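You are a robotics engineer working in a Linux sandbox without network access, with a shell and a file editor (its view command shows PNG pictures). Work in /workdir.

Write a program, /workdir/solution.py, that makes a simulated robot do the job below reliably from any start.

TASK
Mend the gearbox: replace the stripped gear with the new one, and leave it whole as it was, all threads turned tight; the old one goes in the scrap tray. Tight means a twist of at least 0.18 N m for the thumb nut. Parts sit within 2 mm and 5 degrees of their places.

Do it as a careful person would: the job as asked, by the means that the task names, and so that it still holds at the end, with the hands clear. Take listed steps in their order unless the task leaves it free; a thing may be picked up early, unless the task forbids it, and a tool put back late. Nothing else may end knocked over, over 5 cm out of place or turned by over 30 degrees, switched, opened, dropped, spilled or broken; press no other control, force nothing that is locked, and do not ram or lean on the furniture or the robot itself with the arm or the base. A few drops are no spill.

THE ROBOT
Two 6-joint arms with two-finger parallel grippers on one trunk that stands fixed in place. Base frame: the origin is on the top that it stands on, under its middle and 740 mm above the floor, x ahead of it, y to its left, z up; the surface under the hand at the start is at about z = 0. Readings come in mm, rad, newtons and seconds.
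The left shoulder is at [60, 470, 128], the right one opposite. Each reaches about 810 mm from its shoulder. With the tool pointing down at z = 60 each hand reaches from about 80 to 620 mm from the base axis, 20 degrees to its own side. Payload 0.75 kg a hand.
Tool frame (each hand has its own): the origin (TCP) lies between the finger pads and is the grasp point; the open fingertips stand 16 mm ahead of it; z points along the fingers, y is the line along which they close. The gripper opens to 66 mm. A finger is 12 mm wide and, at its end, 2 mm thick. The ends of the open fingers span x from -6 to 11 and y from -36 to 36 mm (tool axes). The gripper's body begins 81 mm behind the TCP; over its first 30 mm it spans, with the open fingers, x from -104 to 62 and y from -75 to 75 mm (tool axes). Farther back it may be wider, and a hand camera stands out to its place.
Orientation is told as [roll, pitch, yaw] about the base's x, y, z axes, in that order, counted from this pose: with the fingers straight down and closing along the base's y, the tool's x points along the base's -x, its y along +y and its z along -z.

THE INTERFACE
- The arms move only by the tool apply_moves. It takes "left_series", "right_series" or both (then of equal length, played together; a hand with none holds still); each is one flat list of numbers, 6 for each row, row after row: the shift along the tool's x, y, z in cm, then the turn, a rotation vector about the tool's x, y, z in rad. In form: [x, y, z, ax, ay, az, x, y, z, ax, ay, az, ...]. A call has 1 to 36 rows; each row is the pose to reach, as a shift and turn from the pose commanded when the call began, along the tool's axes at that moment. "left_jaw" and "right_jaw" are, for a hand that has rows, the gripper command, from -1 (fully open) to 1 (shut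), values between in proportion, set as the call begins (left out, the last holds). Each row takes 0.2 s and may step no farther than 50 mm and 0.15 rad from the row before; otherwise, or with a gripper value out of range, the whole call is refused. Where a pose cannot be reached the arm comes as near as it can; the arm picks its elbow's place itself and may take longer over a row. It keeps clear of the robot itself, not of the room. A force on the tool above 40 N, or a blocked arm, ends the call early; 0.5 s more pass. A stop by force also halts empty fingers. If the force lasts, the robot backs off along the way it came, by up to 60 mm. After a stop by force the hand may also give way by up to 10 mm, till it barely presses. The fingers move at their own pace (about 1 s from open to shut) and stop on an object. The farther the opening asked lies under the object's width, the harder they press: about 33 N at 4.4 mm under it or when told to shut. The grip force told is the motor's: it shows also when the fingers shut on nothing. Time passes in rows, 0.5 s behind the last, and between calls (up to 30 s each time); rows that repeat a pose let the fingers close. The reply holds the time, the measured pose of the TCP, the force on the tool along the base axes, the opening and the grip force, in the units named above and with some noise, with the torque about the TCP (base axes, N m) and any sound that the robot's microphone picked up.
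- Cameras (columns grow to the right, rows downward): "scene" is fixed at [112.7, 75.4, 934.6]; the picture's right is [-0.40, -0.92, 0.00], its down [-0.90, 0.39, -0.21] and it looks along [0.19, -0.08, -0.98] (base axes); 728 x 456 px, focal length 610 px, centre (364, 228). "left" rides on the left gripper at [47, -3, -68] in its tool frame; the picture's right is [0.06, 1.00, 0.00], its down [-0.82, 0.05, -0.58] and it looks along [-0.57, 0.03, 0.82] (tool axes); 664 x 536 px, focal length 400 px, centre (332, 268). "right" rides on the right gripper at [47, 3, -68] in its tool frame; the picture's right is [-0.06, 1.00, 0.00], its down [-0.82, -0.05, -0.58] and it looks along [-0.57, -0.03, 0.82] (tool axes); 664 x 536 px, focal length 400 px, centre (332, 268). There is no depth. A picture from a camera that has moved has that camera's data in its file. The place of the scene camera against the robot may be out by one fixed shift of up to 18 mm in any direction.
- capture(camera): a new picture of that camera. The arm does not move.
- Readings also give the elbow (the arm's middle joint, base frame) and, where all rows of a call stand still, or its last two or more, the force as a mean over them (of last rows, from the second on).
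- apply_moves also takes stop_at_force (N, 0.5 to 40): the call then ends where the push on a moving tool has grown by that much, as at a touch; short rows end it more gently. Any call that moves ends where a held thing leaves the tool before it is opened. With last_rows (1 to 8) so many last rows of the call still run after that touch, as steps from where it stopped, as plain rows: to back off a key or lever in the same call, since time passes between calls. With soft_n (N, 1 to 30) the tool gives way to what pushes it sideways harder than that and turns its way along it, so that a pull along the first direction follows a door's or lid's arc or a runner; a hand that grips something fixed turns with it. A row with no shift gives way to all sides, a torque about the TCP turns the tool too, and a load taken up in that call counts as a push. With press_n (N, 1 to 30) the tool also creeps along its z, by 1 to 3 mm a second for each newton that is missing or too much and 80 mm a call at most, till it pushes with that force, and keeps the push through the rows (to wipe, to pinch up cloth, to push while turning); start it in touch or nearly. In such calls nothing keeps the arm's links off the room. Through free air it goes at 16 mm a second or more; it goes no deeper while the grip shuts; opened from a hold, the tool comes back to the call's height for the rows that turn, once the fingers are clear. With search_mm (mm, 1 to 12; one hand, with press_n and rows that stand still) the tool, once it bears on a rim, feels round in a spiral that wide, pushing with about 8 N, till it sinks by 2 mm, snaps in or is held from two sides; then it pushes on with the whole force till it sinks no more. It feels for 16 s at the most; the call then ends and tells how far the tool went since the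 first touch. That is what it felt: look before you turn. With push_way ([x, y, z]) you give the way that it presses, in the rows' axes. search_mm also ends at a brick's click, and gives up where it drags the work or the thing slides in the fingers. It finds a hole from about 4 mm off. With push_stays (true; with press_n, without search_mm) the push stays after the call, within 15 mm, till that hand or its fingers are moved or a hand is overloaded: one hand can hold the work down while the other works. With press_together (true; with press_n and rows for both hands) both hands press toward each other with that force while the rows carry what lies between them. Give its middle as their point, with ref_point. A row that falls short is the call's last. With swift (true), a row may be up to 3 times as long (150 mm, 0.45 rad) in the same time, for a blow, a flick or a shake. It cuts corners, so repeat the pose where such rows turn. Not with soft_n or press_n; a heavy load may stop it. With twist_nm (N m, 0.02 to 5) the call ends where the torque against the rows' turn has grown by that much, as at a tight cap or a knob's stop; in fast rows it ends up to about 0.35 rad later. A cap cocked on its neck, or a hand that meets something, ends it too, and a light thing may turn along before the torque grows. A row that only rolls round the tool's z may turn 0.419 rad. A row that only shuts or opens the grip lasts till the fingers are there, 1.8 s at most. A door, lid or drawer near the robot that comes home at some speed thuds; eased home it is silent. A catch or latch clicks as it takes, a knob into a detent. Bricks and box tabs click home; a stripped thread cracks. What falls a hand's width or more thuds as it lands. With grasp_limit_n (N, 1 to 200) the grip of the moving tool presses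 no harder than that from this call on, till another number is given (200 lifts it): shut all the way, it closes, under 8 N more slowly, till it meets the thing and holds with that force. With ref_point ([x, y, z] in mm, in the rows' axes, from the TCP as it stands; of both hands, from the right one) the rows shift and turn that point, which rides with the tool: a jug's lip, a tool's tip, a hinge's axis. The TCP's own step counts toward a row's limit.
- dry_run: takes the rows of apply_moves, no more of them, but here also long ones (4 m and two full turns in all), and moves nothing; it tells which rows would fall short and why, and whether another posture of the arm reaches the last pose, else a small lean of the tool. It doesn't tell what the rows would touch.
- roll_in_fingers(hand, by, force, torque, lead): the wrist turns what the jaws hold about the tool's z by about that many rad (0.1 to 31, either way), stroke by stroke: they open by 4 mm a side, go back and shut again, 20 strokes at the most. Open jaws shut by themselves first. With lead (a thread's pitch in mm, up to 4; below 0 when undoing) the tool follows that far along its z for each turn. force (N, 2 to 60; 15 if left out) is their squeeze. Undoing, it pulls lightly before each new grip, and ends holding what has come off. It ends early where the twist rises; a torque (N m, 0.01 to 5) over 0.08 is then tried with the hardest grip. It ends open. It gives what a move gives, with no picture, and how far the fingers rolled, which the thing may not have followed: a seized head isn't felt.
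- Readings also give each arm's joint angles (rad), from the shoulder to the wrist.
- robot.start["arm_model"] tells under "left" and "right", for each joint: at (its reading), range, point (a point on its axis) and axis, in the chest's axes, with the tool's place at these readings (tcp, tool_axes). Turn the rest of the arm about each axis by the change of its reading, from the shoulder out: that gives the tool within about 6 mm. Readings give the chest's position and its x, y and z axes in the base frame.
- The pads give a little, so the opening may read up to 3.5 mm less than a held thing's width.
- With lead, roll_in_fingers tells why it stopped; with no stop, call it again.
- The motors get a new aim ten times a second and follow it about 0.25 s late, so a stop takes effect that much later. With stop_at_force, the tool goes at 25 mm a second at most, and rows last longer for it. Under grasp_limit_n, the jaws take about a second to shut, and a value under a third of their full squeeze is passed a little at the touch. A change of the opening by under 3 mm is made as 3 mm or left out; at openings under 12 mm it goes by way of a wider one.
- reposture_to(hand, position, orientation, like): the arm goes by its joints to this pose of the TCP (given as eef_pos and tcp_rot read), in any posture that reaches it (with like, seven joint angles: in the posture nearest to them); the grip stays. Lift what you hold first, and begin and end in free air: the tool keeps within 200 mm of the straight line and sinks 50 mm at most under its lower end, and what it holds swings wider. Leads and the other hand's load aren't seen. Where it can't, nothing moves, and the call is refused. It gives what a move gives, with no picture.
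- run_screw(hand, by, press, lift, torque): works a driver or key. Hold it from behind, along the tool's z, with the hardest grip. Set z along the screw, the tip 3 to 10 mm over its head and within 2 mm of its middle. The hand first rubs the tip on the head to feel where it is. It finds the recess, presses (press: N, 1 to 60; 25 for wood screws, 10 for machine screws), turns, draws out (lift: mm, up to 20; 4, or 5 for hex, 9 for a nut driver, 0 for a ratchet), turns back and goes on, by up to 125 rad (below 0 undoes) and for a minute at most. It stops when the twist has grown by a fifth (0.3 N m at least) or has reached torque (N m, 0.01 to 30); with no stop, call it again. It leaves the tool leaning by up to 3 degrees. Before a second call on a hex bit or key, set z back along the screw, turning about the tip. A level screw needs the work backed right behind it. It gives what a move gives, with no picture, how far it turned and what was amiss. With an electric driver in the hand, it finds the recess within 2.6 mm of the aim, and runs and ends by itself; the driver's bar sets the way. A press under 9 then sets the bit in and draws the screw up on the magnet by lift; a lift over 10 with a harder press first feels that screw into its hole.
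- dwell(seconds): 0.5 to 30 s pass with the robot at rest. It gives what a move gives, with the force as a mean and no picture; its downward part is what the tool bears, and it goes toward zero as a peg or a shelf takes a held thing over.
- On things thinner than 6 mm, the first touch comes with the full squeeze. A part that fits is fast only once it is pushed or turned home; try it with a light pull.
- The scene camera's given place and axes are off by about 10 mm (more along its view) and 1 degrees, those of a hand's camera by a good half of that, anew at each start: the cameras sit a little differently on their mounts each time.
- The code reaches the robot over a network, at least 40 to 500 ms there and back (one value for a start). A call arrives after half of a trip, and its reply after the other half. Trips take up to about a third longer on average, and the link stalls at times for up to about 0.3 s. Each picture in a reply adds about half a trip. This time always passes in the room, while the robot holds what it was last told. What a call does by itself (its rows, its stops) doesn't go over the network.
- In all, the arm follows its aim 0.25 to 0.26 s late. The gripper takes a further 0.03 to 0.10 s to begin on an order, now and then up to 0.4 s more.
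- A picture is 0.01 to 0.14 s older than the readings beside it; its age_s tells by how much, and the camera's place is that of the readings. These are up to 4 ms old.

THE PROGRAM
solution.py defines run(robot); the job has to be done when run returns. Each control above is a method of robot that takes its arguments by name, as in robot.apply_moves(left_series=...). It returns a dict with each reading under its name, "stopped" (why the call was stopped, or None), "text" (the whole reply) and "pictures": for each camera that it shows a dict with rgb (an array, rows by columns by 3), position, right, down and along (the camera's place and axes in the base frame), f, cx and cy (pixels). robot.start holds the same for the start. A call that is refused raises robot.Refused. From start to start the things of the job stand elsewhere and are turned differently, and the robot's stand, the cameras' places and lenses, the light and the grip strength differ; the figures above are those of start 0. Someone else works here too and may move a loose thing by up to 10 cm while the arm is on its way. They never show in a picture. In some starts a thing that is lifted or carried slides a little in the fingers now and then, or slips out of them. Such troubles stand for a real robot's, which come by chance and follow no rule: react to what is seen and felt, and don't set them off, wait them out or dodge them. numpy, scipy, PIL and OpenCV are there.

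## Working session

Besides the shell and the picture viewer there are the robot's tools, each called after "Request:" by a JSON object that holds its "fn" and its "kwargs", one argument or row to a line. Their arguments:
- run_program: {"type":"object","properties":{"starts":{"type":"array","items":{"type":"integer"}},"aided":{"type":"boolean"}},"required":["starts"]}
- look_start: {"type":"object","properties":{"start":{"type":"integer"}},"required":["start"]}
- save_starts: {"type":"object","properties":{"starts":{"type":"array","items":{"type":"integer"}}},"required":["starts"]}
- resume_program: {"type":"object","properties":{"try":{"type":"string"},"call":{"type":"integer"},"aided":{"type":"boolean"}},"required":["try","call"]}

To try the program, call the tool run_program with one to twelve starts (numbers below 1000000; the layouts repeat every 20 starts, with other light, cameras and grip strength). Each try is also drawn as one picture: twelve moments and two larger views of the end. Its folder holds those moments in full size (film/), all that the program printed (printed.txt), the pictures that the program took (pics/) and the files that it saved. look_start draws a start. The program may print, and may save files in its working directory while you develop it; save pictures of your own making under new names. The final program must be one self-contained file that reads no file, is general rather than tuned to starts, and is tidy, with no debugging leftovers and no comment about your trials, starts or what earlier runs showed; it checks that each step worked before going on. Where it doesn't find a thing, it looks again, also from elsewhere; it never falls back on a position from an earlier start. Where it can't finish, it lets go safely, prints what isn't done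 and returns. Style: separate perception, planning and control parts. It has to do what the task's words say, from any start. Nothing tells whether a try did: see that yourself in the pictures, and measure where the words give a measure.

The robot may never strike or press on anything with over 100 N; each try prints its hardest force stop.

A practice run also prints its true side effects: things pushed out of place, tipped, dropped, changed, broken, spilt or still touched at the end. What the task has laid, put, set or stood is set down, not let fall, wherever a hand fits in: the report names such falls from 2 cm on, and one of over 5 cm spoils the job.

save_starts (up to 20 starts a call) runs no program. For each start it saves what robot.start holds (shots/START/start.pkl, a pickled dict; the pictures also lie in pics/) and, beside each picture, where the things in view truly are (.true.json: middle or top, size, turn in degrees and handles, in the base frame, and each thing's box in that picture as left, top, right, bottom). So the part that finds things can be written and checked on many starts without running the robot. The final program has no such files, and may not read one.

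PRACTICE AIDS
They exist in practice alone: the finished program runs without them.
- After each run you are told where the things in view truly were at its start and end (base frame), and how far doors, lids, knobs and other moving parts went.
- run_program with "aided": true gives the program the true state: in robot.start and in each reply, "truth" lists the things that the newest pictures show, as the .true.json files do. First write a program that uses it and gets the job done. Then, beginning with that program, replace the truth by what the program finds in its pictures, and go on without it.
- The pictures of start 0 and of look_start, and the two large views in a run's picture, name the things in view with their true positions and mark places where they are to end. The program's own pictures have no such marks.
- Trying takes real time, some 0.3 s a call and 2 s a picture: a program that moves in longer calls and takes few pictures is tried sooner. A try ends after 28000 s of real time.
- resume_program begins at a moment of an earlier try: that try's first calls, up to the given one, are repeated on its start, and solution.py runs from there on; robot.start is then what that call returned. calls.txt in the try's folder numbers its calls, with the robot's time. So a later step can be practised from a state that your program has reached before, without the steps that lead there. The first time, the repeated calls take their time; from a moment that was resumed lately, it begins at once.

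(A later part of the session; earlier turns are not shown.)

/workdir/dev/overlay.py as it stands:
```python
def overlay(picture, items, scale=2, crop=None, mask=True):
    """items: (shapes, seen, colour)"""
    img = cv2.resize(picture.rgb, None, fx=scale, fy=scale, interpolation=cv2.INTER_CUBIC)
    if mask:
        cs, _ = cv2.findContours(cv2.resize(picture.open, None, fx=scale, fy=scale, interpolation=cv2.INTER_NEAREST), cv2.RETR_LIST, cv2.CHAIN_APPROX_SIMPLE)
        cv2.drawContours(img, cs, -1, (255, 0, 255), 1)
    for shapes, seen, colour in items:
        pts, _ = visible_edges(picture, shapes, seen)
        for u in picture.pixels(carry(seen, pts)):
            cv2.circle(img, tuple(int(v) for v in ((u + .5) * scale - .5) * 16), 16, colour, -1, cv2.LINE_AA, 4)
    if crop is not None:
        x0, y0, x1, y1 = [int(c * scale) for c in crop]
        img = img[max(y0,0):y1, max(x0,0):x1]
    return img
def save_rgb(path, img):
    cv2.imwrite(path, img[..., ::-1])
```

```bash
cd /workdir; cat src/10_head.py src/20_shapes.py src/25_things.py
```

```text
"""Mend the gearbox: swap the stripped gear for the new one and close the box again.

Lengths are in mm and angles in rad. A pose is a 4x4 matrix; a small change of
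pose is a 6-vector (shift, then rotation vector).

  Geometry     poses and the arm's kinematics
  Perception   shapes of the things, edge fitting, self-calibration, search by colour
  Control      moves that allow for sag and friction, the gripper, threads
  Planning     which hand, which grasp, where to lay a part
  Job          the steps in their order, each one checked
"""
from dataclasses import dataclass, field
from itertools import product

import cv2
import numpy as np
from scipy.spatial.transform import Rotation


# =====================================================================
# Geometry
# =====================================================================

X, Y, Z = np.eye(3)
TOOL_DOWN = np.diag([-1.0, 1.0, -1.0])


def unit(v):
    return v / np.linalg.norm(v, axis=-1, keepdims=True)


def wrapped(angle):
    return (angle + np.pi) % (2 * np.pi) - np.pi


def turn(vector):
    """Rotation matrix of a rotation vector."""
    return cv2.Rodrigues(np.asarray(vector, float))[0]


def turn_vector(matrix):
    return Rotation.from_matrix(matrix).as_rotvec()


def turn_onto(a, b):
    """The least rotation that takes direction a to direction b."""
    axis = np.cross(a, b)
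    size = np.linalg.norm(axis)
    if size < 1e-9:
        return np.eye(3) if np.dot(a, b) > 0 else turn(np.pi * X)
    return turn(axis / size * np.arctan2(size, np.dot(a, b)))


def pose(place=(0, 0, 0), axes=np.eye(3)):
    matrix = np.eye(4)
    matrix[:3, :3], matrix[:3, 3] = axes, place
    return matrix


def flat_pose(x, y, z=0.0, yaw=0.0):
    return pose((x, y, z), turn(yaw * Z))


def inverse(matrix):
    return pose(-matrix[:3, :3].T @ matrix[:3, 3], matrix[:3, :3].T)


def carry(matrix, points):
    """Points taken through a pose."""
    return np.asarray(points, float) @ matrix[:3, :3].T + matrix[:3, 3]


def shifted(matrix, shift):
    return pose(matrix[:3, 3] + shift, matrix[:3, :3])


def at_height(matrix, z):
    return shifted(matrix, (z - matrix[2, 3]) * Z)


def change(step):
    """The pose that stands for a small change."""
    return pose(step[:3], turn(step[3:]))


def change_between(old, new):
    """The small change, along old's own axes, that leads from old to new."""
    relative = inverse(old) @ new
    return np.r_[relative[:3, 3], turn_vector(relative[:3, :3])]


def adjoint(matrix):
    """Takes a small change from a pose's own axes to those that it is given in."""
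    axes = matrix[:3, :3]
    return np.block([[axes, np.cross(matrix[:3, 3], axes.T).T], [np.zeros((3, 3)), axes]])


def pose_numbers(tool):
    """A tool's pose as the robot tells it: place, then roll, pitch and yaw."""
    return np.r_[tool[:3, 3], Rotation.from_matrix(tool[:3, :3] @ TOOL_DOWN.T).as_euler("xyz")]


def numbered_pose(values):
    return pose(values[:3], Rotation.from_euler("xyz", values[3:]).as_matrix() @ TOOL_DOWN)


def read_pose(reply, side):
    return numbered_pose(np.r_[reply[side + "_eef_pos"], reply[side + "_tcp_rot"]])


def spread(*sigmas):
    return np.diag(np.square(np.asarray(sigmas, float)))


def yaw_of(matrix):
    return np.arctan2(matrix[1, 0], matrix[0, 0])


def tilt_of(matrix):
    return np.arccos(np.clip(matrix[2, 2], -1, 1))


class Chain:
    """Kinematics of one arm as its motors tell it."""

    def __init__(self, model, chest):
        self.used = [j for j, axis in enumerate(model["axis"]) if any(axis)]
        self.axes = unit(np.array(model["axis"], float)[self.used])
        self.points = np.array(model["point"], float)[self.used] + chest
        self.at = np.array(model["at"], float)[self.used]
        self.limits = np.array(model["range"], float)[self.used]
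        tool_axes = Rotation.from_matrix(np.array(model["tool_axes"]).T).as_matrix()
        self.tool = pose(np.array(model["tcp"]) + chest, tool_axes)
        self.shoulder = self.points[1]
        self.wrist_length = np.linalg.norm(self.tool[:3, 3] - self.points[4])

    def forward(self, joints):
        """The tool's pose, and how it moves (shift, turn; base axes) with each joint."""
        link, axes, points = np.eye(4), [], []
        for axis, point, angle in zip(self.axes, self.points, joints - self.at):
            axes.append(link[:3, :3] @ axis)
            points.append(link[:3, :3] @ point + link[:3, 3])
            rotation = turn(axis * angle)
            link = link @ pose(point - rotation @ point, rotation)
        tool = link @ self.tool
        return tool, np.c_[np.cross(axes, tool[:3, 3] - np.array(points)), axes].T

    def stretch(self, tool):
        """Distance from the shoulder to the wrist."""
        return np.linalg.norm(tool[:3, 3] - self.wrist_length * tool[:3, 2] - self.shoulder)

    def solve(self, target, seed):
        """Joint angles near seed that give the target pose, or come closest."""
        joints = np.array(seed, float)
        for _ in range(40):
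            tool, rates = self.forward(joints)
            miss = np.r_[target[:3, 3] - tool[:3, 3], 200 * turn_vector(target[:3, :3] @ tool[:3, :3].T)]
            if np.abs(miss).max() < 0.01:
                break
            rates[3:] *= 200
            step = np.linalg.solve(rates.T @ rates + 4 * np.eye(6), rates.T @ miss)
            joints += step * min(1.0, 0.3 / np.abs(step).max())
        return joints

    def posture(self, target):
        """Joint angles for a target pose, elbow up and the wrist's roll within half a turn."""
        seed = self.at.copy()
        wrist = target[:3, 3] - self.wrist_length * target[:3, 2]
        now, wanted = (self.points[4] - self.shoulder)[:2], (wrist - self.shoulder)[:2]
        seed[0] += self.axes[0, 2] * wrapped(np.arctan2(wanted[1], wanted[0]) - np.arctan2(now[1], now[0]))
        tool, rates = self.forward(seed)
        seed[5] += np.sign(rates[5, 5]) * wrapped(yaw_of(target) - yaw_of(tool))
        joints = self.solve(target, seed)
        joints[5] = wrapped(joints[5])
        return joints


# =====================================================================
# Perception: shapes
# =====================================================================
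# A shape gives points on its edges with their directions, as seen from an eye,
# and tells which points it hides. All is in the frame of the thing it belongs to.

NO_EDGES = np.zeros((0, 3)), np.zeros((0, 3))


def joined(edges):
    edges = [NO_EDGES] + list(edges)
    return np.vstack([e[0] for e in edges]), np.vstack([e[1] for e in edges])


def segment(a, b, gap):
    a, b = np.asarray(a, float), np.asarray(b, float)
    count = max(1, int(np.linalg.norm(b - a) / gap))
    share = (np.arange(count)[:, None] + 0.5) / count
    return a + share * (b - a), np.tile(unit(b - a), (count, 1))


def circle(middle, radius, gap):
    angles = np.linspace(0, 2 * np.pi, max(12, int(2 * np.pi * radius / gap)), endpoint=False)
    outward = np.c_[np.cos(angles), np.sin(angles), np.zeros_like(angles)]
    return np.asarray(middle) + radius * outward, np.cross(Z, outward)


def slab_span(eye, rays, low, high):
    """Where rays from the eye enter and leave the space between two bounds."""
    rays = np.where(np.abs(rays) < 1e-9, 1e-9, rays)
    a, b = (low - eye) / rays, (high - eye) / rays
    return np.minimum(a, b), np.maximum(a, b)


class Lines:
    """Edges that look the same from everywhere and hide nothing."""

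    def __init__(self, *edges):
        self.fixed = joined(edges)

    def edges(self, eye):
        return self.fixed

    def hides(self, eye, points):
        return np.zeros(len(points), bool)


class Block:
    """A box, with rounded edges if radius is given. With shown false it only hides."""

    def __init__(self, low, high, radius=0.0, shown=True):
        self.low, self.high = np.array(low, float), np.array(high, float)
        self.radius, self.shown = radius, shown

    def edges(self, eye):
        if not self.shown:
            return NO_EDGES
        bounds = {-1: self.low + self.radius, 1: self.high - self.radius}
        found = []
        for along, b, c in ((0, 1, 2), (1, 2, 0), (2, 0, 1)):
            for side_b, side_c in ((-1, -1), (-1, 1), (1, -1), (1, 1)):
                start = bounds[-1].copy()
                start[b], start[c] = bounds[side_b][b], bounds[side_c][c]
                end = start.copy()
                end[along] = bounds[1][along]
                view = eye - start
                faces_seen = int(view[b] * side_b > self.radius) + int(view[c] * side_c > self.radius)
                if faces_seen == 1 or (faces_seen == 2 and not self.radius):
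                    outward = np.zeros(3)
                    outward[b], outward[c] = side_b * abs(view[c]), side_c * abs(view[b])
                    bulge = self.radius * unit(outward)
                    found.append(segment(start + bulge, end + bulge, 3.0))
        return joined(found)

    def hides(self, eye, points):
        inset = 0.6 + 0.5 * self.radius
        enter, leave = slab_span(eye, points - eye, self.low + inset, self.high - inset)
        enter, leave = enter.max(1), leave.min(1)
        return (enter < leave) & (enter < 1) & (leave > 0)


class Rod:
    """An upright cylinder. shown names its edges that can be seen: top, foot, sides."""

    def __init__(self, x, y, radius, bottom, top, shown=("top", "sides")):
        self.middle, self.radius = np.array([x, y, 0.0]), radius
        self.bottom, self.top, self.shown = bottom, top, shown

    def edges(self, eye):
        found = []
        if "top" in self.shown:
            found.append(circle(self.middle + self.top * Z, self.radius, 1.5))
        if "foot" in self.shown:
            found.append(circle(self.middle + self.bottom * Z, self.radius, 1.5))
        away = (eye - self.middle)[:2]
        if "sides" in self.shown and np.linalg.norm(away) > 1.5 * self.radius:
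            half = np.arccos(self.radius / np.linalg.norm(away))
            for angle in np.arctan2(away[1], away[0]) + np.array([-half, half]):
                foot = self.middle + self.radius * np.array([np.cos(angle), np.sin(angle), 0])
                found.append(segment(foot + self.bottom * Z, foot + self.top * Z, 1.5))
        return joined(found)

    def hides(self, eye, points):
        rays, away = points - eye, (eye - self.middle)[:2]
        a, b = (rays[:, :2] ** 2).sum(1) + 1e-9, rays[:, :2] @ away
        square = b * b - a * (away @ away - (self.radius - 0.3) ** 2)
        root = np.sqrt(np.maximum(square, 0))
        enter, leave = slab_span(eye[2], rays[:, 2], self.bottom + 0.3, self.top - 0.3)
        enter, leave = np.maximum(enter, (-b - root) / a), np.minimum(leave, (root - b) / a)
        return (square > 0) & (enter < leave) & (enter < 1) & (leave > 0)


class Placed:
    """Shapes set at a pose. With shown false they only hide."""

    def __init__(self, shapes, where, shown=True):
        self.shapes, self.where, self.back, self.shown = shapes, where, inverse(where), shown

    def edges(self, eye):
        if not self.shown:
            return NO_EDGES
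        points, ways = joined(shape.edges(carry(self.back, eye)) for shape in self.shapes)
        return carry(self.where, points), ways @ self.where[:3, :3].T

    def hides(self, eye, points):
        eye, points = carry(self.back, eye), carry(self.back, points)
        return np.any([shape.hides(eye, points) for shape in self.shapes], axis=0)


# The gearbox's frame lies on the table under the middle of its bar, x along the bar
# toward the winch drum. A loose part's frame is at the middle of its underside.
BOARD_TOP = 10.0
PIN_GAP, STUD_X = 39.0, 94.0
POST_TOP, PIN_TOP, STUD_TOP = 85.0, 93.0, 105.0
WHEEL_RADIUS, WHEEL_TOP, PINION_RADIUS, GEAR_TOP, TEETH = 31.3, 6.0, 10.4, 20.0, 40
NUT_RADIUS, NUT_TOP = 12.25, 14.0
BAR_HALF = np.array([108.0, 15.0])
BAR_TOP = 8.0
FINGERTIP = 16.0

HOUSING = [
    Block((-113.2, -52.1, BOARD_TOP), (113.2, 52.1, 46.0), radius=4.8),
    Block((-55, 25, BOARD_TOP), (-23, 86, 56), shown=False),
    Block((110, -18, BOARD_TOP), (134, 18, 44), shown=False),
]
BAR = [
    Block((*-BAR_HALF, 0), (*BAR_HALF, BAR_TOP)),
    Lines(*(circle((x, 0, BAR_TOP), 3.35, 1.5) for x in (-PIN_GAP, 0, PIN_GAP))),
]
NUT = [Rod(0, 0, NUT_RADIUS, 0, NUT_TOP), Lines(circle((0, 0, NUT_TOP), 3.2, 1.0))]
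GEAR = [
    Rod(0, 0, WHEEL_RADIUS - 1.3, 0, WHEEL_TOP, shown=("top",)),
    Rod(0, 0, PINION_RADIUS, WHEEL_TOP, GEAR_TOP, shown=()),
    Lines(circle((0, 0, GEAR_TOP), 2.9, 0.8)),
]

# Straight stretches of a finger's outline in the tool frame, y counted from its inner face.
FINGER_EDGES = np.array([[[13.63, 14.43, -12.65], [8.84, 3.79, 11.55]],
                         [[6.40, 0.05, 16.00], [0.00, 0.00, 16.00]],
                         [[-4.34, 0.68, 9.35], [-19.80, 4.96, -32.60]]])
FINGER_COVER = np.array([[8.5, -0.3, 17], [-2, -0.3, 17], [-25, 6.0, -45], [-5, 90, -45], [21, 90, -28], [17, 22, -28]])


def on_both_fingers(points, opening):
    return [(points + (0, opening / 2, 0)) * (1, side, 1) for side in (-1, 1)]


def finger_shapes(opening):
    return [Lines(*(segment(a, b, 1.2) for finger in on_both_fingers(FINGER_EDGES, opening) for a, b in finger))]
```

```bash
cd /workdir; cat src/30_fit.py
```

```text
# =====================================================================
# Perception: fitting shapes to the edges in a picture
# =====================================================================

class Picture:
    def __init__(self, data):
        self.rgb = np.asarray(data["rgb"], np.uint8)
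        self.focal, self.middle = data["f"], np.array([data["cx"], data["cy"]]) - 0.5
        axes = np.array([data["right"], data["down"], data["along"]], float).T
        self.camera = pose(data["position"], Rotation.from_matrix(axes).as_matrix())
        self.tones = cv2.GaussianBlur(np.sqrt(self.rgb.astype(np.float32) / 255), (0, 0), 0.7)
        self.open = np.ones(self.rgb.shape[:2], np.uint8)

    def pixels(self, points):
        """Pixels of points in the camera's frame."""
        return points[..., :2] / np.maximum(points[..., 2:], 1.0) * self.focal + self.middle

    def cover_fingers(self, mount, opening):
        for outline in on_both_fingers(FINGER_COVER, opening):
            corners = self.pixels(carry(inverse(mount), outline))
            cv2.fillPoly(self.open, [corners.round().astype(np.int32)], 0)
        self.open = cv2.erode(self.open, np.ones((7, 7), np.uint8))

    def shows(self, points):
        """Which points, in the camera's frame, fall on an uncovered part of the picture."""
        spots = self.pixels(points).round().astype(int)
        inside = (points[:, 2] > 20) & np.all((spots > 3) & (spots < np.array(self.open.shape[::-1]) - 4), axis=1)
        inside[inside] = self.open[spots[inside, 1], spots[inside, 0]] > 0
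        return inside

    def edges_across(self, spots, ways, reach):
        """Offsets and strengths of the edges met when going across each spot's way."""
        normals = ways[:, ::-1] * (1, -1)
        offsets = np.arange(-reach - 1, reach + 1.1, 0.5)
        profile = 0
        for along in (-1.2, 0, 1.2):
            track = ((spots + along * ways)[:, None] + offsets[:, None] * normals[:, None]).astype(np.float32)
            profile = profile + cv2.remap(self.tones, track[..., 0], track[..., 1], cv2.INTER_CUBIC,
                                          borderMode=cv2.BORDER_REPLICATE) / 3
        slope = profile[:, 2:] - profile[:, :-2]
        grey = slope.mean(2, keepdims=True)
        slope = np.sqrt(grey[..., 0] ** 2 + 4 * ((slope - grey) ** 2).sum(2))
        before, here, after = slope[:, :-2], slope[:, 1:-1], slope[:, 2:]
        peak = (here > before) & (here >= after)
        exact = offsets[2:-2] + 0.25 * (before - after) / np.minimum(before - 2 * here + after, -1e-9)
        return normals, np.where(peak, exact, 0), peak * (here ** 2 / (here ** 2 + 0.02 ** 2)) ** 2


@dataclass
class Fit:
    seen: np.ndarray     # the thing's pose in the camera's frame
    doubt: np.ndarray    # its covariance, along the thing's own axes
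    share: float         # the share of its visible outline that lies on edges
    count: int           # how many points of the outline are visible
    cost: float          # how far it lies from what was expected (squared, in sigmas)

    @property
    def merit(self):
        return self.share - 0.002 * self.cost


def visible_edges(picture, shapes, seen):
    eye = inverse(seen)[:3, 3]
    points, ways = joined(shape.edges(eye) for shape in shapes)
    keep = picture.shows(carry(seen, points))
    points, ways = points[keep], ways[keep]
    keep = ~np.any([shape.hides(eye, points) for shape in shapes], axis=0)
    return points[keep], ways[keep]


def pixel_rates(picture, seen, points, normals):
    """How fast each point moves along its normal in the picture as the pose changes."""
    ahead = carry(seen, points)
    pull = np.c_[normals, -(normals * ahead[:, :2]).sum(1) / ahead[:, 2]] * picture.focal / ahead[:, 2:]
    pull = pull @ seen[:3, :3]
    return np.c_[pull, np.cross(points, pull)]


def refine(picture, shapes, expected, doubt, start, widths):
    """Draw the outline onto nearby edges, looking less far in each round."""
    seen, belief, clutter = start, np.linalg.inv(doubt), 0.15
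    for width in widths:
        points, ways = visible_edges(picture, shapes, seen)
        if len(points) < 12:
            return Fit(expected, doubt, 0.0, 0, 0.0)
        spots = picture.pixels(carry(seen, points))
        ways = unit(picture.pixels(carry(seen, points + 0.01 * ways)) - spots + 1e-9)
        normals, offsets, strengths = picture.edges_across(spots, ways, int(2.5 * width + 2))
        rates = pixel_rates(picture, seen, points, normals)
        gone, step = change_between(expected, seen), np.zeros(6)
        for _ in range(4):
            misses = offsets - (rates @ step)[:, None]
            votes = strengths * np.exp(-0.5 * (misses / width) ** 2)
            total = votes.sum(1) + clutter
            weights, pulls = votes.sum(1) / total, (votes * misses).sum(1) / total
            noise = 4 * width ** 2
            information = (rates.T * weights) @ rates / noise + belief
            step += np.linalg.solve(information, rates.T @ pulls / noise - belief @ (gone + step))
        seen = seen @ change(step)
    gone = change_between(expected, seen)
    return Fit(seen, np.linalg.inv(information), weights.mean() * (1 + clutter), len(points), gone @ belief @ gone)


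def fit_shapes(picture, shapes, expected, doubt):
    """Best fit of the shapes near an expected pose; where that is vague, from several beginnings."""
    points, _ = visible_edges(picture, shapes, expected)
    if len(points) < 12:
        return Fit(expected, doubt, 0.0, 0, 0.0)
    root = np.linalg.cholesky(doubt)
    rates = np.vstack([pixel_rates(picture, expected, points, np.tile(way, (len(points), 1))) for way in np.eye(2)])
    _, sizes, modes = np.linalg.svd(rates @ root / np.sqrt(len(points)), full_matrices=False)
    steps = [np.zeros(6)]
    for size, mode in zip(sizes[:3], modes[:3]):
        if size > 5:
            steps = [step + root @ mode * far for step in steps for far in (0, -1.5, 1.5)]
    widest = np.clip(0.8 * np.linalg.norm(sizes), 3, 12)
    widths = [w for w in (12, 8, 5.5, 4, 2.5, 1.5) if w <= widest + 1]
    fits = [refine(picture, shapes, expected, doubt, expected @ change(step), widths) for step in steps]
    best = max(fits, key=lambda fit: fit.merit)
    return refine(picture, shapes, expected, doubt, best.seen, (1.5, 1, 1))


# =====================================================================
# Perception: self-calibration
# =====================================================================

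class Calibration:
    """Kalman filter over what the readings get wrong, and over the gearbox's place.

    For each arm it holds the joints' offsets, a shift of its foot, the camera's seat
    on the hand, and a small wobble of the hand that fades as the arm moves on.
    """
    OFFSETS, FOOT, SEAT, WOBBLE = slice(0, 6), slice(6, 9), slice(9, 15), slice(15, 21)
    WOBBLE_SIGMAS = [0.3] * 3 + [0.002] * 3
    ARM_SIGMAS = ([0.015, 0.015, 0.015, 0.035, 0.035, 0.05] + [3.0] * 3
                  + [4.0, 4.0, 6.5] + [0.007] * 3 + WOBBLE_SIGMAS)
    GEARBOX = slice(42, 45)

    def __init__(self, chains, mounts):
        self.chains, self.mounts = chains, mounts
        self.slots = {side: slice(21 * k, 21 * k + 21) for k, side in enumerate(chains)}
        self.state = np.zeros(45)
        self.doubt = spread(*self.ARM_SIGMAS, *self.ARM_SIGMAS, 1, 1, 1)

    def tool(self, side, joints, state=None):
        """Where the tool truly is at these readings."""
        own = (self.state if state is None else state)[self.slots[side]]
        tool, _ = self.chains[side].forward(joints + own[self.OFFSETS])
        return shifted(tool, own[self.FOOT]) @ change(own[self.WOBBLE])

    def joints(self, side, tool, seed=None):
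        """The readings at which the tool truly has this pose."""
        own, chain = self.state[self.slots[side]], self.chains[side]
        target = shifted(tool @ inverse(change(own[self.WOBBLE])), -own[self.FOOT])
        true = chain.posture(target) if seed is None else chain.solve(target, seed + own[self.OFFSETS])
        return true - own[self.OFFSETS]

    def mount(self, side, state=None):
        """The camera's pose in the tool frame."""
        own = (self.state if state is None else state)[self.slots[side]]
        return self.mounts[side] @ change(own[self.SEAT])

    def camera(self, side, joints, state=None):
        return self.tool(side, joints, state) @ self.mount(side, state)

    def gearbox(self, state=None):
        x, y, yaw = (self.state if state is None else state)[self.GEARBOX]
        return flat_pose(x, y, 0, yaw)

    def put_gearbox(self, x, y, yaw, sigma):
        self.state[self.GEARBOX] = x, y, yaw
        self.doubt[self.GEARBOX], self.doubt[:, self.GEARBOX] = 0, 0
        self.doubt[self.GEARBOX, self.GEARBOX] = spread(sigma, sigma, sigma / 150)

    def arm_moved(self, side, distance):
        index = np.arange(45)[self.slots[side]][self.WOBBLE]
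        kept = np.exp(-distance / 150)
        self.state[index] *= kept
        self.doubt[index] *= kept
        self.doubt[:, index] *= kept
        self.doubt[index, index] += (1 - kept ** 2) * np.square(self.WOBBLE_SIGMAS)

    def _rates(self, predict, state):
        here = predict(state)
        return np.array([change_between(here, predict(state + step)) / 1e-4 for step in 1e-4 * np.eye(45)]).T

    def expect(self, predict):
        """The pose that predict(state) gives, and its covariance."""
        rates = self._rates(predict, self.state)
        return predict(self.state), rates @ self.doubt @ rates.T + spread(*[0.03] * 3, *[2e-4] * 3)

    def learn(self, predict, expected_doubt, fit):
        """Take in a fit that was made with expect(predict) as its prior."""
        state = self.state
        for _ in range(3):
            rates = self._rates(predict, state)
            doubt = rates @ self.doubt @ rates.T + spread(*[0.03] * 3, *[2e-4] * 3)
            gain = self.doubt @ rates.T @ np.linalg.inv(doubt)
            state = self.state + gain @ (change_between(predict(state), fit.seen) + rates @ (state - self.state))
        news = np.linalg.inv(fit.doubt) - np.linalg.inv(expected_doubt)
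        self.state = state
        self.doubt = self.doubt - gain @ (doubt - np.linalg.inv(np.linalg.inv(doubt) + news)) @ gain.T
        self.doubt = (self.doubt + self.doubt.T) / 2
```

```bash
cd /workdir; cat src/50_control.py; cat dev/lab.py dev/harness.py dev/build.py dev/lib.py
```

```text
# =====================================================================
# Control
# =====================================================================

class Setback(Exception):
    """A step did not work."""


def numbers(values):
    return [round(float(v), 5) for v in np.ravel(values)]


class Slack:
    """Where soft joints come to rest: off their command by sag, and short of it by friction.

    What the sag model leaves over, and the friction, are learnt from each free move.
    """
    SAG = np.array([0, 42, 32, 35, 0, 0]) * 1e-6        # rad for each mm of lever
    FRICTION = np.array([5, 13, 8, 2, 3, 7]) * 1e-3

    def __init__(self):
        self.offset, self.friction = np.zeros(6), self.FRICTION.copy()
        self.doubt = np.array([spread(0.4 * f, 0.3 * f) for f in self.FRICTION])

    def middle(self, rates):
        return self.offset - self.SAG * rates[2]

    def learn(self, lag, way, travel):
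        """Take in each joint's lag behind its middle after it was driven this way (0: not driven)."""
        for j, friction in enumerate(self.FRICTION):
            self.doubt[j] += spread(0.2 * friction, 0.12 * friction) * min(0.02 + travel / 150, 1.0)
            sense = np.array([1.0, -way[j]])
            surprise = lag[j] + way[j] * self.friction[j]
            if way[j] and abs(surprise) < friction + 0.006:
                gain = self.doubt[j] @ sense / (sense @ self.doubt[j] @ sense + 0.001 ** 2)
                self.offset[j] += gain[0] * surprise
                self.friction[j] = np.clip(self.friction[j] + gain[1] * surprise, 0.3 * friction, 2.5 * friction)
                self.doubt[j] -= np.outer(gain, sense @ self.doubt[j])


class Arm:
    """One arm, steered by where its tool truly is, with commands that allow for the joints' slack."""
    WEIGHTS = np.array([1, 1, 0.6, 45, 45, 60])         # what a miss in each direction counts, in mm
    LEVERS = np.array([420, 420, 380, 200, 200, 60])    # how far each joint moves the tool, roughly
    FULL_OPENING = 66.0

    def __init__(self, robot, side, calibration):
        self.robot, self.side, self.calibration = robot, side, calibration
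        self.chain, self.slack = calibration.chains[side], Slack()
        self.joints = self.chain.at.copy()
        self._read(robot.start)
        self._lose_step()

    @property
    def tool(self):
        return self.calibration.tool(self.side, self.joints)

    @property
    def opening(self):
        return self.reply[self.side + "_gripper_width"]

    def _read(self, reply):
        before, self.reply = self.joints, reply
        seed = np.array(reply[self.side + "_joint angles"])[self.chain.used]
        self.joints = self.chain.solve(read_pose(reply, self.side), seed)
        self.calibration.arm_moved(self.side, np.abs(self.joints - before) @ self.LEVERS)

    def _command_for(self, goal, way):
        return goal + way * self.slack.friction - self.slack.middle(self.chain.forward(goal)[1])

    def _aim_for(self, goal, way=0):
        return self.chain.forward(self._command_for(goal, way))[0]

    def _lose_step(self):
        """The aim is no longer known exactly; go on from a guess."""
        self.aim, self.in_step = self._aim_for(self.joints), False

    def regain_step(self):
        """In free air, give the aim anew in absolute terms."""
        aim, like = self._aim_for(self.joints), np.zeros(7)
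        like[self.chain.used] = self.joints
        values = numbers(pose_numbers(aim))
        self._read(self.robot.reposture_to(hand=self.side, position=values[:3], orientation=values[3:],
                                           like=numbers(like)))
        self.aim, self.in_step = aim, True

    def _send(self, rows, opening=None, **options):
        """Play rows (mm and rad) from the present aim; tell whether they all ran."""
        order = {self.side + "_series": numbers(np.array(rows) / (10, 10, 10, 1, 1, 1)), **options}
        if opening is not None:
            order[self.side + "_jaw"] = float(np.clip(1 - 2 * opening / self.FULL_OPENING, -1, 1))
        self._read(self.robot.apply_moves(**order))
        self.aim = self.aim @ change(rows[-1])
        if self.reply["stopped"]:
            self._lose_step()
        return not self.reply["stopped"]

    def _play(self, aims, **options):
        path = []
        for before, aim in zip([self.aim] + aims, aims):
            step = change_between(before, aim)
            count = int(max(np.linalg.norm(step[:3]) / 48, np.linalg.norm(step[3:]) / 0.145)) + 1
            path += [before @ change(step * k / count) for k in range(1, count + 1)]
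        return all(self._send([change_between(self.aim, aim) for aim in path[first:first + 36]], **options)
                   for first in range(0, len(path), 36))

    def _line(self, goal, pace):
        """Readings along a straight line to the goal's readings, easing in and out."""
        start, end = self.chain.forward(self.joints)[0], self.chain.forward(goal)[0]
        length = np.linalg.norm(end[:3, 3] - start[:3, 3])
        swing = max(np.abs(goal - self.joints).max(), np.linalg.norm(change_between(start, end)[3:]))
        count = int(np.ceil(1.4 * max(length / pace, swing / 0.125) + 1e-6))
        path = []
        for time in np.arange(1, count + 1) / count:
            share = 0.2 * time + 0.8 * time * time * (3 - 2 * time)
            seed = self.joints + share * (goal - self.joints)
            place = start[:3, 3] + share * (end[:3, 3] - start[:3, 3])
            path.append(self.chain.solve(pose(place, self.chain.forward(seed)[0][:3, :3]), seed))
        return path

    def _follow(self, path, free=True, rest=1, **options):
        """Drive the joints along a path of readings. In free air, learn from where they end."""
        start, anchor, way, aims = self.joints, self.joints.copy(), np.zeros(6), []
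        for joints in path:
            driven = np.abs(joints - anchor) * self.LEVERS > 0.25
            way[driven], anchor[driven] = np.sign(joints - anchor)[driven], joints[driven]
            aims.append(self._aim_for(np.where(way, joints, anchor), way))
        if self._play(aims + aims[-1:] * rest, **options) and free and self.in_step:
            lag = self.joints - np.where(way, path[-1], anchor) - way * self.slack.friction
            pushed = np.where(way, way, -np.sign(lag) * (np.abs(lag) > self.slack.friction))
            self.slack.learn(lag, pushed, np.abs(self.joints - start) @ self.LEVERS)

    def move(self, target, pace=35.0, **options):
        """Take the tool along a straight line to a true pose, at most pace mm in a row."""
        self._follow(self._line(self.calibration.joints(self.side, target), pace), **options)

    def nudge(self, target, **options):
        """Make a small correction, with the wrist alone where that does about as well."""
        rates = self.chain.forward(self.joints)[1] * self.WEIGHTS[:, None]
        wanted = rates @ (self.calibration.joints(self.side, target, self.joints) - self.joints)
        choices = []
        for large in product((False, True), repeat=3):
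            used, step = np.array([*large, True, True, True]), np.zeros(6)
            step[used] = np.linalg.lstsq(rates[:, used], wanted, rcond=None)[0]
            choices.append((np.sum((rates @ step - wanted) ** 2) + 0.3 * sum(large), step))
        step = min(choices, key=lambda choice: choice[0])[1]
        self._follow([self.joints + step] * 2, **options)

    def miss(self, target):
        """By how much the tool is off a true pose, turns counted as mm."""
        step = adjoint(pose(axes=target[:3, :3])) @ change_between(target, self.tool)
        return np.linalg.norm(step * self.WEIGHTS)

    def settle(self, target, within=0.7, tries=6):
        """In free air, close in on a true pose."""
        for _ in range(tries):
            if self.miss(target) < within:
                break
            self.nudge(target)

    def relax(self, **options):
        """Stop pushing: aim for where the tool is."""
        self._play([self._aim_for(self.joints)], **options)

    def wait(self, rows=5, **options):
        self._send([np.zeros(6)] * rows, **options)

    def roll(self, angle, first=(), pace=0.4, **options):
        """Turn the hand about its own axis, after going through the aims in first."""
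        aims = list(first) or [self.aim]
        count = int(np.ceil(abs(angle) / pace))
        aims = list(first) + [aims[-1] @ flat_pose(0, 0, 0, angle * k / count) for k in range(1, count + 1)]
        return self._send([change_between(self.aim, aim) for aim in aims], **options)

    def look(self):
        picture = Picture(self.robot.capture(camera=self.side)["pictures"][self.side])
        picture.camera = self.calibration.camera(self.side, self.joints)
        picture.cover_fingers(self.calibration.mount(self.side), self.opening)
        return picture
def down(x,y,z,yaw=0.0,lean=0.0): return pose((x,y,z),turn(yaw*Z)@turn(lean*Y)@TOOL_DOWN)
WHOLE=HOUSING+[Placed(BAR,flat_pose(0,0,85))]+[Placed(NUT,flat_pose(x,0,93)) for x in (-94,94)]+[Placed(GEAR,flat_pose(x,0,z),shown=False) for x,z in ((-39,47),(0,55),(39,63))]
class Lab:
    def __init__(s,robot):
        s.robot=robot; st=robot.start; chest=np.array(st['chest position'])
        chains={k:Chain(st['arm_model'][k],chest) for k in ('left','right')}
        mounts={k:inverse(read_pose(st,k))@Picture(st['pictures'][k]).camera for k in chains}
        s.cal=cal=Calibration(chains,mounts); s.arms={k:Arm(robot,k,cal) for k in chains}
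        bar=truth_of(robot,'bridge bar')[0]; cal.put_gearbox(*bar['centre'][:2],np.radians(bar['yaw']),4)
        for k,a in s.arms.items():
            predict=lambda state: inverse(cal.mount(k,state)); exp,doubt=cal.expect(predict)
            fit=fit_shapes(Picture(st['pictures'][k]),finger_shapes(a.opening),exp,doubt); print('fingers',k,round(fit.share,2),change_between(exp,fit.seen)[:3]); cal.learn(predict,doubt,fit)
            a.regain_step()
        s.shapes=list(WHOLE)
    def box(s,u,v,z): return carry(s.cal.gearbox(),(u,v,z))
    def snap(s,a,tag=''):
        pic=a.look(); dump('p_%03d.pkl'%s.robot.n,dict(rgb=pic.rgb,f=pic.focal,middle=pic.middle,camera=pic.camera,tool=a.tool,opening=a.opening,box=s.cal.gearbox(),side=a.side,truth=s.robot.truth,tag=tag)); return pic
    def see(s,a,shapes=None,quiet=False):
        pic=a.look(); cal=s.cal; shapes=shapes or s.shapes
        predict=lambda state: inverse(cal.camera(a.side,a.joints,state))@cal.gearbox(state)
        exp,doubt=cal.expect(predict); fit=fit_shapes(pic,shapes,exp,doubt)
        if not quiet: print('see',s.robot.n,a.side,'%.2f n%d c%.1f'%(fit.share,fit.count,fit.cost),change_between(exp,fit.seen)*[1,1,1,57.3,57.3,57.3])
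        if fit.share>.6: cal.learn(predict,doubt,fit)
        pic.camera=cal.camera(a.side,a.joints)
        dump('p_%03d.pkl'%s.robot.n,dict(rgb=pic.rgb,f=pic.focal,middle=pic.middle,camera=pic.camera,tool=a.tool,opening=a.opening,box=s.cal.gearbox(),side=a.side,truth=s.robot.truth,tag='see'))
        save_rgb('fit_%03d.jpg'%s.robot.n,overlay(pic,[(shapes,fit.seen,(0,255,0))],1.5))
        return pic
    def park(s,a): a.move(down(260,380 if a.side=='left' else -380,280))
    def calibrate(s,a):
        c=s.box(0,0,0); sg=1 if a.side=='left' else -1
        for dx,dy,z,yaw,lean in ((-40,40,200,0,.3),(-10,70,190,-.9,.1),(-10,30,190,.9,.1),(-30,60,170,-1.6,0)):
            t=down(c[0]+dx,c[1]+sg*dy,z,sg*yaw,lean)
            while a.chain.stretch(t)>590: t=shifted(t,(0,sg*10,0))
            a.move(t,rest=2); s.see(a)
    def err(s,a,t): return change_between(t,a.tool)*[1,1,1,57.3,57.3,57.3]
    def show(s,a,tag):
        r=a.reply; k=a.side; t=inverse(s.cal.gearbox())@a.tool
        print(tag,'#%d'%s.robot.n,'uvz',t[:3,3],'zaxis',np.degrees(t[:2,2]),'q6 %.2f'%a.joints[5],'F',r.get(k+'_mean force',r[k+'_wrist_force']),'T',r[k+'_ft_torque'],'w',a.opening,r[k+'_grasp_force'],r['stopped'] or '',extra(r))
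def with_roll(a,t,q6):
    q=a.calibration.joints(a.side,t); q[5]=q6; return a.calibration.tool(a.side,q)
def aim_at(a,t):
    g=a.calibration.joints(a.side,t,a.joints); return a._aim_for(g,np.sign(g-a.joints)*(np.abs(g-a.joints)*a.LEVERS>.25))
def held(lab,a,shapes,grip,sig=(2,1,2.5,.03,.03,.03),pic=None):
    pic=pic or a.look(); m=lab.cal.mount(a.side)
    fit=fit_shapes(pic,shapes,inverse(m)@grip,spread(*sig)); g=m@fit.seen
    print('held %.2f n%d'%(fit.share,fit.count),'at',g[:3,3],'axis',np.degrees(g[:2,2]),'sd',np.sqrt(np.diag(fit.doubt))*[1,1,1,57,57,57])
    save_rgb('held_%03d.jpg'%lab.robot.n,overlay(pic,[(shapes,fit.seen,(0,255,0))],2))
    return g
def loosen(lab,s=1.5):
    lab.cal.doubt[42:,42:]+=spread(s,s,s/100)
def resume(robot,folder,n):
    robot=Spy(robot,n); return robot,undump('/workdir/runs/%s/ck_%d.pkl'%(folder,n),robot)
def nuts(robot): return [(t['centre'],t['yaw'],t['tilt']) for t in truth_of(robot,'thumb nut')][0], [(t['centre'][:2],t['yaw']) for t in truth_of(robot,'gearbox housing')]

# ---------------------------------------------------------------- dev harness
import pickle, sys, os, time
np.set_printoptions(precision=2, suppress=True, linewidth=170)
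exec(open('/workdir/dev/overlay.py').read())
class Spy:
    """counts calls, logs replies"""
    def __init__(s, robot, n=0):
        s._r=robot; s.start=robot.start; s.Refused=robot.Refused; s.n=n; s.log=open('replies.txt','w'); s.truth=robot.start.get('truth'); s.last=robot.start
    def __getattr__(s, name):
        f=getattr(s._r,name)
        def call(**kw):
            s.n+=1
            short={k:(v if not k.endswith('series') else '%d rows last %s'%(len(v)//6,v[-6:])) for k,v in kw.items()}
            s.log.write('#%d %s %s\n'%(s.n,name,short))
            try: r=f(**kw)
            except Exception as e:
                s.log.write('REFUSED %s\n'%e); s.n-=REFUSED_UNCOUNTED; raise
            if name!='capture':
                s.last=r if 'left_eef_pos' in r else s.last
                side=kw.get('hand') or ('left' if 'left_series' in kw else 'right')
                other='right_' if side=='left' else 'left_'
                s.log.write('   '+' | '.join(l for l in r['text'].split('\n') if not l.startswith((other,'chest',side+'_elbow')) and 'joints allow' not in l).replace(side+'_','')+'\n')
            s.log.flush()
            if r.get('truth'): s.truth=r['truth']
            return r
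        return call
REFUSED_UNCOUNTED=0
def truth_of(robot,name): return [t for t in robot.truth if t['name']==name]
def extra(reply):
    return [l for l in reply['text'].split('\n') if not l.startswith(('left_','right_','chest','t:')) and 'joints allow' not in l]
class _P(pickle.Pickler):
    def persistent_id(s,o):
        if isinstance(o,Spy): return 'robot'
        if isinstance(o,type) and globals().get(o.__name__) is o and o.__module__==Arm.__module__: return 'G'+o.__name__
        if callable(o) and getattr(o,'__module__',None)==Arm.__module__ and globals().get(getattr(o,'__name__',''),None) is o: return 'G'+o.__name__
def dump(path,obj):
    with open(path,'wb') as f: _P(f).dump(obj)
def undump(path,robot=None):
    class U(pickle.Unpickler):
        def persistent_load(s,k): return robot if k=='robot' else globals()[k[1:]]
    return U(open(path,'rb')).load()
def checkpoint(robot,obj,label=''):
    dump('ck_%d.pkl'%robot.n,obj); print('CK',robot.n,label)
import sys,glob
parts=sorted(glob.glob('/workdir/src/*.py'))
if len(sys.argv)>1: parts+=['/workdir/dev/harness.py']+sys.argv[1:]
open('/workdir/solution.py','w').write(''.join(open(p).read() for p in parts))
compile(open('/workdir/solution.py').read(),'solution.py','exec')
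"""dev: load src/*.py into one namespace"""
import glob, sys
import numpy as np
np.set_printoptions(precision=2, suppress=True, linewidth=160)
for _f in sorted(glob.glob('/workdir/src/*.py')):
    exec(compile(open(_f).read(), _f, 'exec'))
exec(open('/workdir/dev/overlay.py').read())
exec(open('/workdir/dev/harness.py').read())
def load_pic(path):
    d=undump(path); p=Picture.__new__(Picture); p.rgb=d['rgb']; p.focal=d['f']; p.middle=d['middle']; p.camera=d['camera']
    p.tones=cv2.GaussianBlur(np.sqrt(p.rgb.astype(np.float32)/255),(0,0),0.7); p.open=np.ones(p.rgb.shape[:2],np.uint8)
    p.cover_fingers(inverse(d['tool'])@d['camera'],d['opening']); p.d=d; return p
```

```bash
cd /workdir; cat dev/x4.py dev/x5.py dev/overlay.py dev/t2.py; ls runs runs/016_start0 | head -80; cat shots/0/pics/000_scene.true.json | head -c 3000
```

```text
def run(robot):
    robot=Spy(robot); lab=Lab(robot); L,R=lab.arms['left'],lab.arms['right']
    lab.park(L); lab.calibrate(R); lab.park(R); lab.calibrate(L)
    a=L; n=lab.box(-94,0,0)
    t=with_roll(a,down(n[0],n[1],135),-2.9); a.move(t,opening=38); a.settle(t); lab.see(a); n=lab.box(-94,0,0)
    t=with_roll(a,down(n[0],n[1],113),-2.9); a.move(t,pace=10); a.settle(t); lab.see(a); lab.show(a,'at nut')
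    checkpoint(robot,lab,'at nut')
    a.relax(opening=0,grasp_limit_n=200); a.wait(5); lab.show(a,'shut'); q0=a.joints[5]; out=[]
    for k in range(10):
        a.roll(-.015); out.append('%.0f:%.2f'%((a.joints[5]-q0)*1e3,a.reply['left_ft_torque'][2]))
    print(*out)
    a.roll(a.joints[5]-2.9)
    for k in range(16):
        z0=a.tool[2,3]; a._play([aim_at(a,shifted(a.tool,3*Z))]*2); dz=a.tool[2,3]-z0
        lab.snap(a); nut=truth_of(robot,'thumb nut')[0]; print(k,'dz %.1f'%dz,nut['centre'],nut['yaw'],'uvz',carry(inverse(lab.cal.gearbox()),a.tool[:3,3]).round(1),'q6 %.2f'%a.joints[5],a.opening,a.reply['left_wrist_force'][2])
        if dz>2.2: break
        a.relax(); a.roll(5.8,first=[a.aim]*3,opening=34)
        t=with_roll(a,down(n[0],n[1],113+k),-2.9); a.settle(t,within=1)
        a.roll(-5.8,first=[a._aim_for(a.joints)]*4,opening=0)
    checkpoint(robot,lab,'off')
    a.move(shifted(a.tool,25*Z),pace=8,free=False); lab.show(a,'lifted'); lab.snap(a)
    checkpoint(robot,lab,'lifted')
def run(robot):
    robot,lab=resume(robot,'016_start0',97); a=lab.arms['left']
    shapes=HOUSING+[Placed(BAR,flat_pose(0,0,85))]+WHOLE[-3:]
    grip=held(lab,a,NUT,pose((0,0,22),TOOL_DOWN))
    def cover(): return shapes+[Placed(NUT,inverse(lab.cal.gearbox())@a.tool@grip,shown=False)]
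    loosen(lab,2); lab.see(a,cover())
    def over(z,q6):
        n=lab.box(-94,0,0); t=with_roll(a,down(n[0],n[1],z+grip[2,3]),q6); return shifted(t,(*(n-carry(t,grip[:3,3]))[:2],0))
    t=over(108,2.9); a.move(t,pace=10); a.settle(t); lab.see(a,cover()); t=over(108,2.9); a.settle(t); lab.show(a,'above')
    a.move(over(99,2.9),pace=3,free=False); lab.show(a,'down'); lab.snap(a); print(nuts(robot))
    for k in range(9):
        a.roll(5.8,first=[a.aim]*(4 if k else 0),opening=0,grasp_limit_n=12 if k>3 else 200,twist_nm=.1) if k>3 else a.roll(5.8,first=[a.aim]*(4 if k else 0),opening=0)
        lab.snap(a); lab.show(a,'stroke %d'%k); print('   ',nuts(robot))
        if a.reply['stopped']: break
        a.relax(); a.roll(-5.8,first=[a.aim]*3,opening=34)
        t=over(100-1.1*k,2.9); a.settle(t,within=1); a.relax()
        if k==3: checkpoint(robot,lab,'half on')
    checkpoint(robot,lab,'seated')
def overlay(picture, items, scale=2, crop=None, mask=True):
    """items: (shapes, seen, colour)"""
    img = cv2.resize(picture.rgb, None, fx=scale, fy=scale, interpolation=cv2.INTER_CUBIC)
    if mask:
        cs, _ = cv2.findContours(cv2.resize(picture.open, None, fx=scale, fy=scale, interpolation=cv2.INTER_NEAREST), cv2.RETR_LIST, cv2.CHAIN_APPROX_SIMPLE)
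        cv2.drawContours(img, cs, -1, (255, 0, 255), 1)
    for shapes, seen, colour in items:
        pts, _ = visible_edges(picture, shapes, seen)
        for u in picture.pixels(carry(seen, pts)):
            cv2.circle(img, tuple(int(v) for v in ((u + .5) * scale - .5) * 16), 16, colour, -1, cv2.LINE_AA, 4)
    if crop is not None:
        x0, y0, x1, y1 = [int(c * scale) for c in crop]
        img = img[max(y0,0):y1, max(x0,0):x1]
    return img
def save_rgb(path, img):
    cv2.imwrite(path, img[..., ::-1])
exec(open('/workdir/dev/lib.py').read())
import json
for s in range(20):
    T=json.load(open(f'shots/{s}/pics/000_scene.true.json'))['things']; g=lambda n:[(t['centre'][:2],t.get('yaw')) for t in T if t['name']==n]
    print(s,g('repair board'),g('bridge bar'),g('scrap tray'),g('new gear'),g('gearbox leaflet'))
xs=np.arange(560,40,-1.); ys=np.arange(520,-420,-1.); G=np.stack([*np.meshgrid(xs,ys,indexing='ij'),np.full((len(xs),len(ys)),10.)],-1)
out=np.zeros(G.shape,np.uint8); best=np.full(G.shape[:2],1e9)
for f in sorted(glob.glob('runs/016_start0/p_0[012]*.pkl'))[:8]:
    p=load_pic(f); P=carry(inverse(p.camera),G.reshape(-1,3)); ok=p.shows(P).reshape(G.shape[:2]); uv=p.pixels(P).reshape(*G.shape[:2],2).astype(np.float32)
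    im=cv2.remap(p.rgb,uv[...,0],uv[...,1],cv2.INTER_LINEAR); d=np.linalg.norm(P,axis=1).reshape(G.shape[:2]); m=ok&(d<best); out[m]=im[m]; best[m]=d[m]
for x in range(100,600,100): cv2.line(out,(0,560-x),(2000,560-x),(255,255,0),1); cv2.putText(out,str(x),(2,558-x),0,.4,(255,255,0))
for y in range(-400,600,100): cv2.line(out,(520-y,0),(520-y,999),(255,255,0),1); cv2.putText(out,str(y),(522-y,12),0,.4,(255,255,0))
save_rgb('/tmp/m.png',out)
runs:
002_start0
003_start0
004_start0
004_start8
004_start9
005_start0
005_start13
006_start0
007_start0
008_start0
009_start0
010_start0
011_start0
012_start0
013_start0
014_start0
015_start0
016_start0
017_start0

runs/016_start0:
calls.txt
ck_26.pkl
ck_95.pkl
ck_97.pkl
film
film.png
fit_005.jpg
fit_007.jpg
fit_009.jpg
fit_011.jpg
fit_014.jpg
fit_016.jpg
fit_018.jpg
fit_020.jpg
fit_023.jpg
fit_026.jpg
p_005.pkl
p_007.pkl
p_009.pkl
p_011.pkl
p_014.pkl
p_016.pkl
p_018.pkl
p_020.pkl
p_023.pkl
p_026.pkl
p_041.pkl
p_047.pkl
p_054.pkl
p_060.pkl
p_067.pkl
p_073.pkl
p_082.pkl
p_088.pkl
p_095.pkl
p_097.pkl
pics
printed.txt
replies.txt
solution.py
{"time_s": 0.0, "things": [{"name": "gearbox housing", "centre": [326.0, 35.0, 58.0], "size": [246.0, 137.0, 95.0], "yaw": -100.0, "tilt": 0, "foot_top_z": [10.0, 105.0], "box": [262, 177, 432, 281]}, {"name": "new gear", "centre": [167.0, 261.0, 16.0], "size": [60.0, 60.0, 20.0], "yaw": -119.0, "tilt": 13, "foot_top_z": [-2.0, 35.0], "box": [226, 355, 270, 399]}, {"name": "blue gear", "centre": [312.0, 48.0, 65.0], "size": [60.0, 60.0, 20.0], "yaw": -100.0, "tilt": 0, "foot_top_z": [55.0, 75.0], "box": [324, 203, 360, 246]}, {"name": "red gear", "centre": [305.0, 10.0, 73.0], "size": [60.0, 60.0, 20.0], "yaw": -100.0, "tilt": 0, "foot_top_z": [63.0, 83.0], "box": [349, 196, 390, 239]}, {"name": "bridge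 bar", "centre": [312.0, 48.0, 89.0], "size": [216.0, 30.0, 8.0], "yaw": -100.0, "tilt": 0, "foot_top_z": [85.0, 93.0], "box": [263, 191, 418, 249]}, {"name": "thumb nut", "centre": [328.0, 141.0, 100.0], "size": [25.0, 25.0, 14.0], "yaw": -100.0, "tilt": 0, "foot_top_z": [93.0, 107.0], "box": [265, 224, 284, 244]}, {"name": "thumb nut", "centre": [296.0, -45.0, 100.0], "size": [25.0, 25.0, 14.0], "yaw": -100.0, "tilt": 0, "foot_top_z": [93.0, 107.0], "box": [397, 193, 416, 212]}, {"name": "stripped gear", "centre": [318.0, 86.0, 57.0], "size": [60.0, 60.0, 20.0], "yaw": -100.0, "tilt": 0, "foot_top_z": [47.0, 67.0], "box": [298, 211, 334, 252]}, {"name": "scrap", "top": [324.0, -168.0, 14.0], "size": [94.0, 94.0], "yaw": -90.0}, {"name": "scrap tray", "centre": [324.0, -168.0, 23.0], "size": [100.0, 100.0, 26.0], "yaw": -90.0, "tilt": 0, "foot_top_z": [10.0, 36.0], "box": [427, 126, 512, 209]}, {"name": "repair board", "centre": [325.0, 100.0, 9.0], "size": [660.0, 280.0, 18.0], "yaw": -90.0, "tilt": 0, "foot_top_z": [0.0, 18.0], "box": [77, 84, 543, 413]}, {"name": "gearbox leaflet", "centre": [581.0, 70.0, 133.0], "size": [420.0, 193.0, 265.0], "yaw": -89.0, "tilt": 0, "foot_top_z": [0.0, 265.0], "box": [50, 0, 408, 169]}, {"name": "duster", "centre": [374.0, -421.0, 16.0], "corners": [[269.0, -395.0, 10.0], [305.0, -499.0, 29.0], [492.0, -418.0, 7.0], [487.0, -362.0, 14.0]], "top_z": 49.0, "own_corners": [[296.0, -471.0, 1.0], [269.0, -395.0, 10.0], [463.0, -411.0, 1.0], [377.0, -510.0, 4.0]], "lies_open": 0.3, "box": [597, 39, 662, 145]}]}
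```

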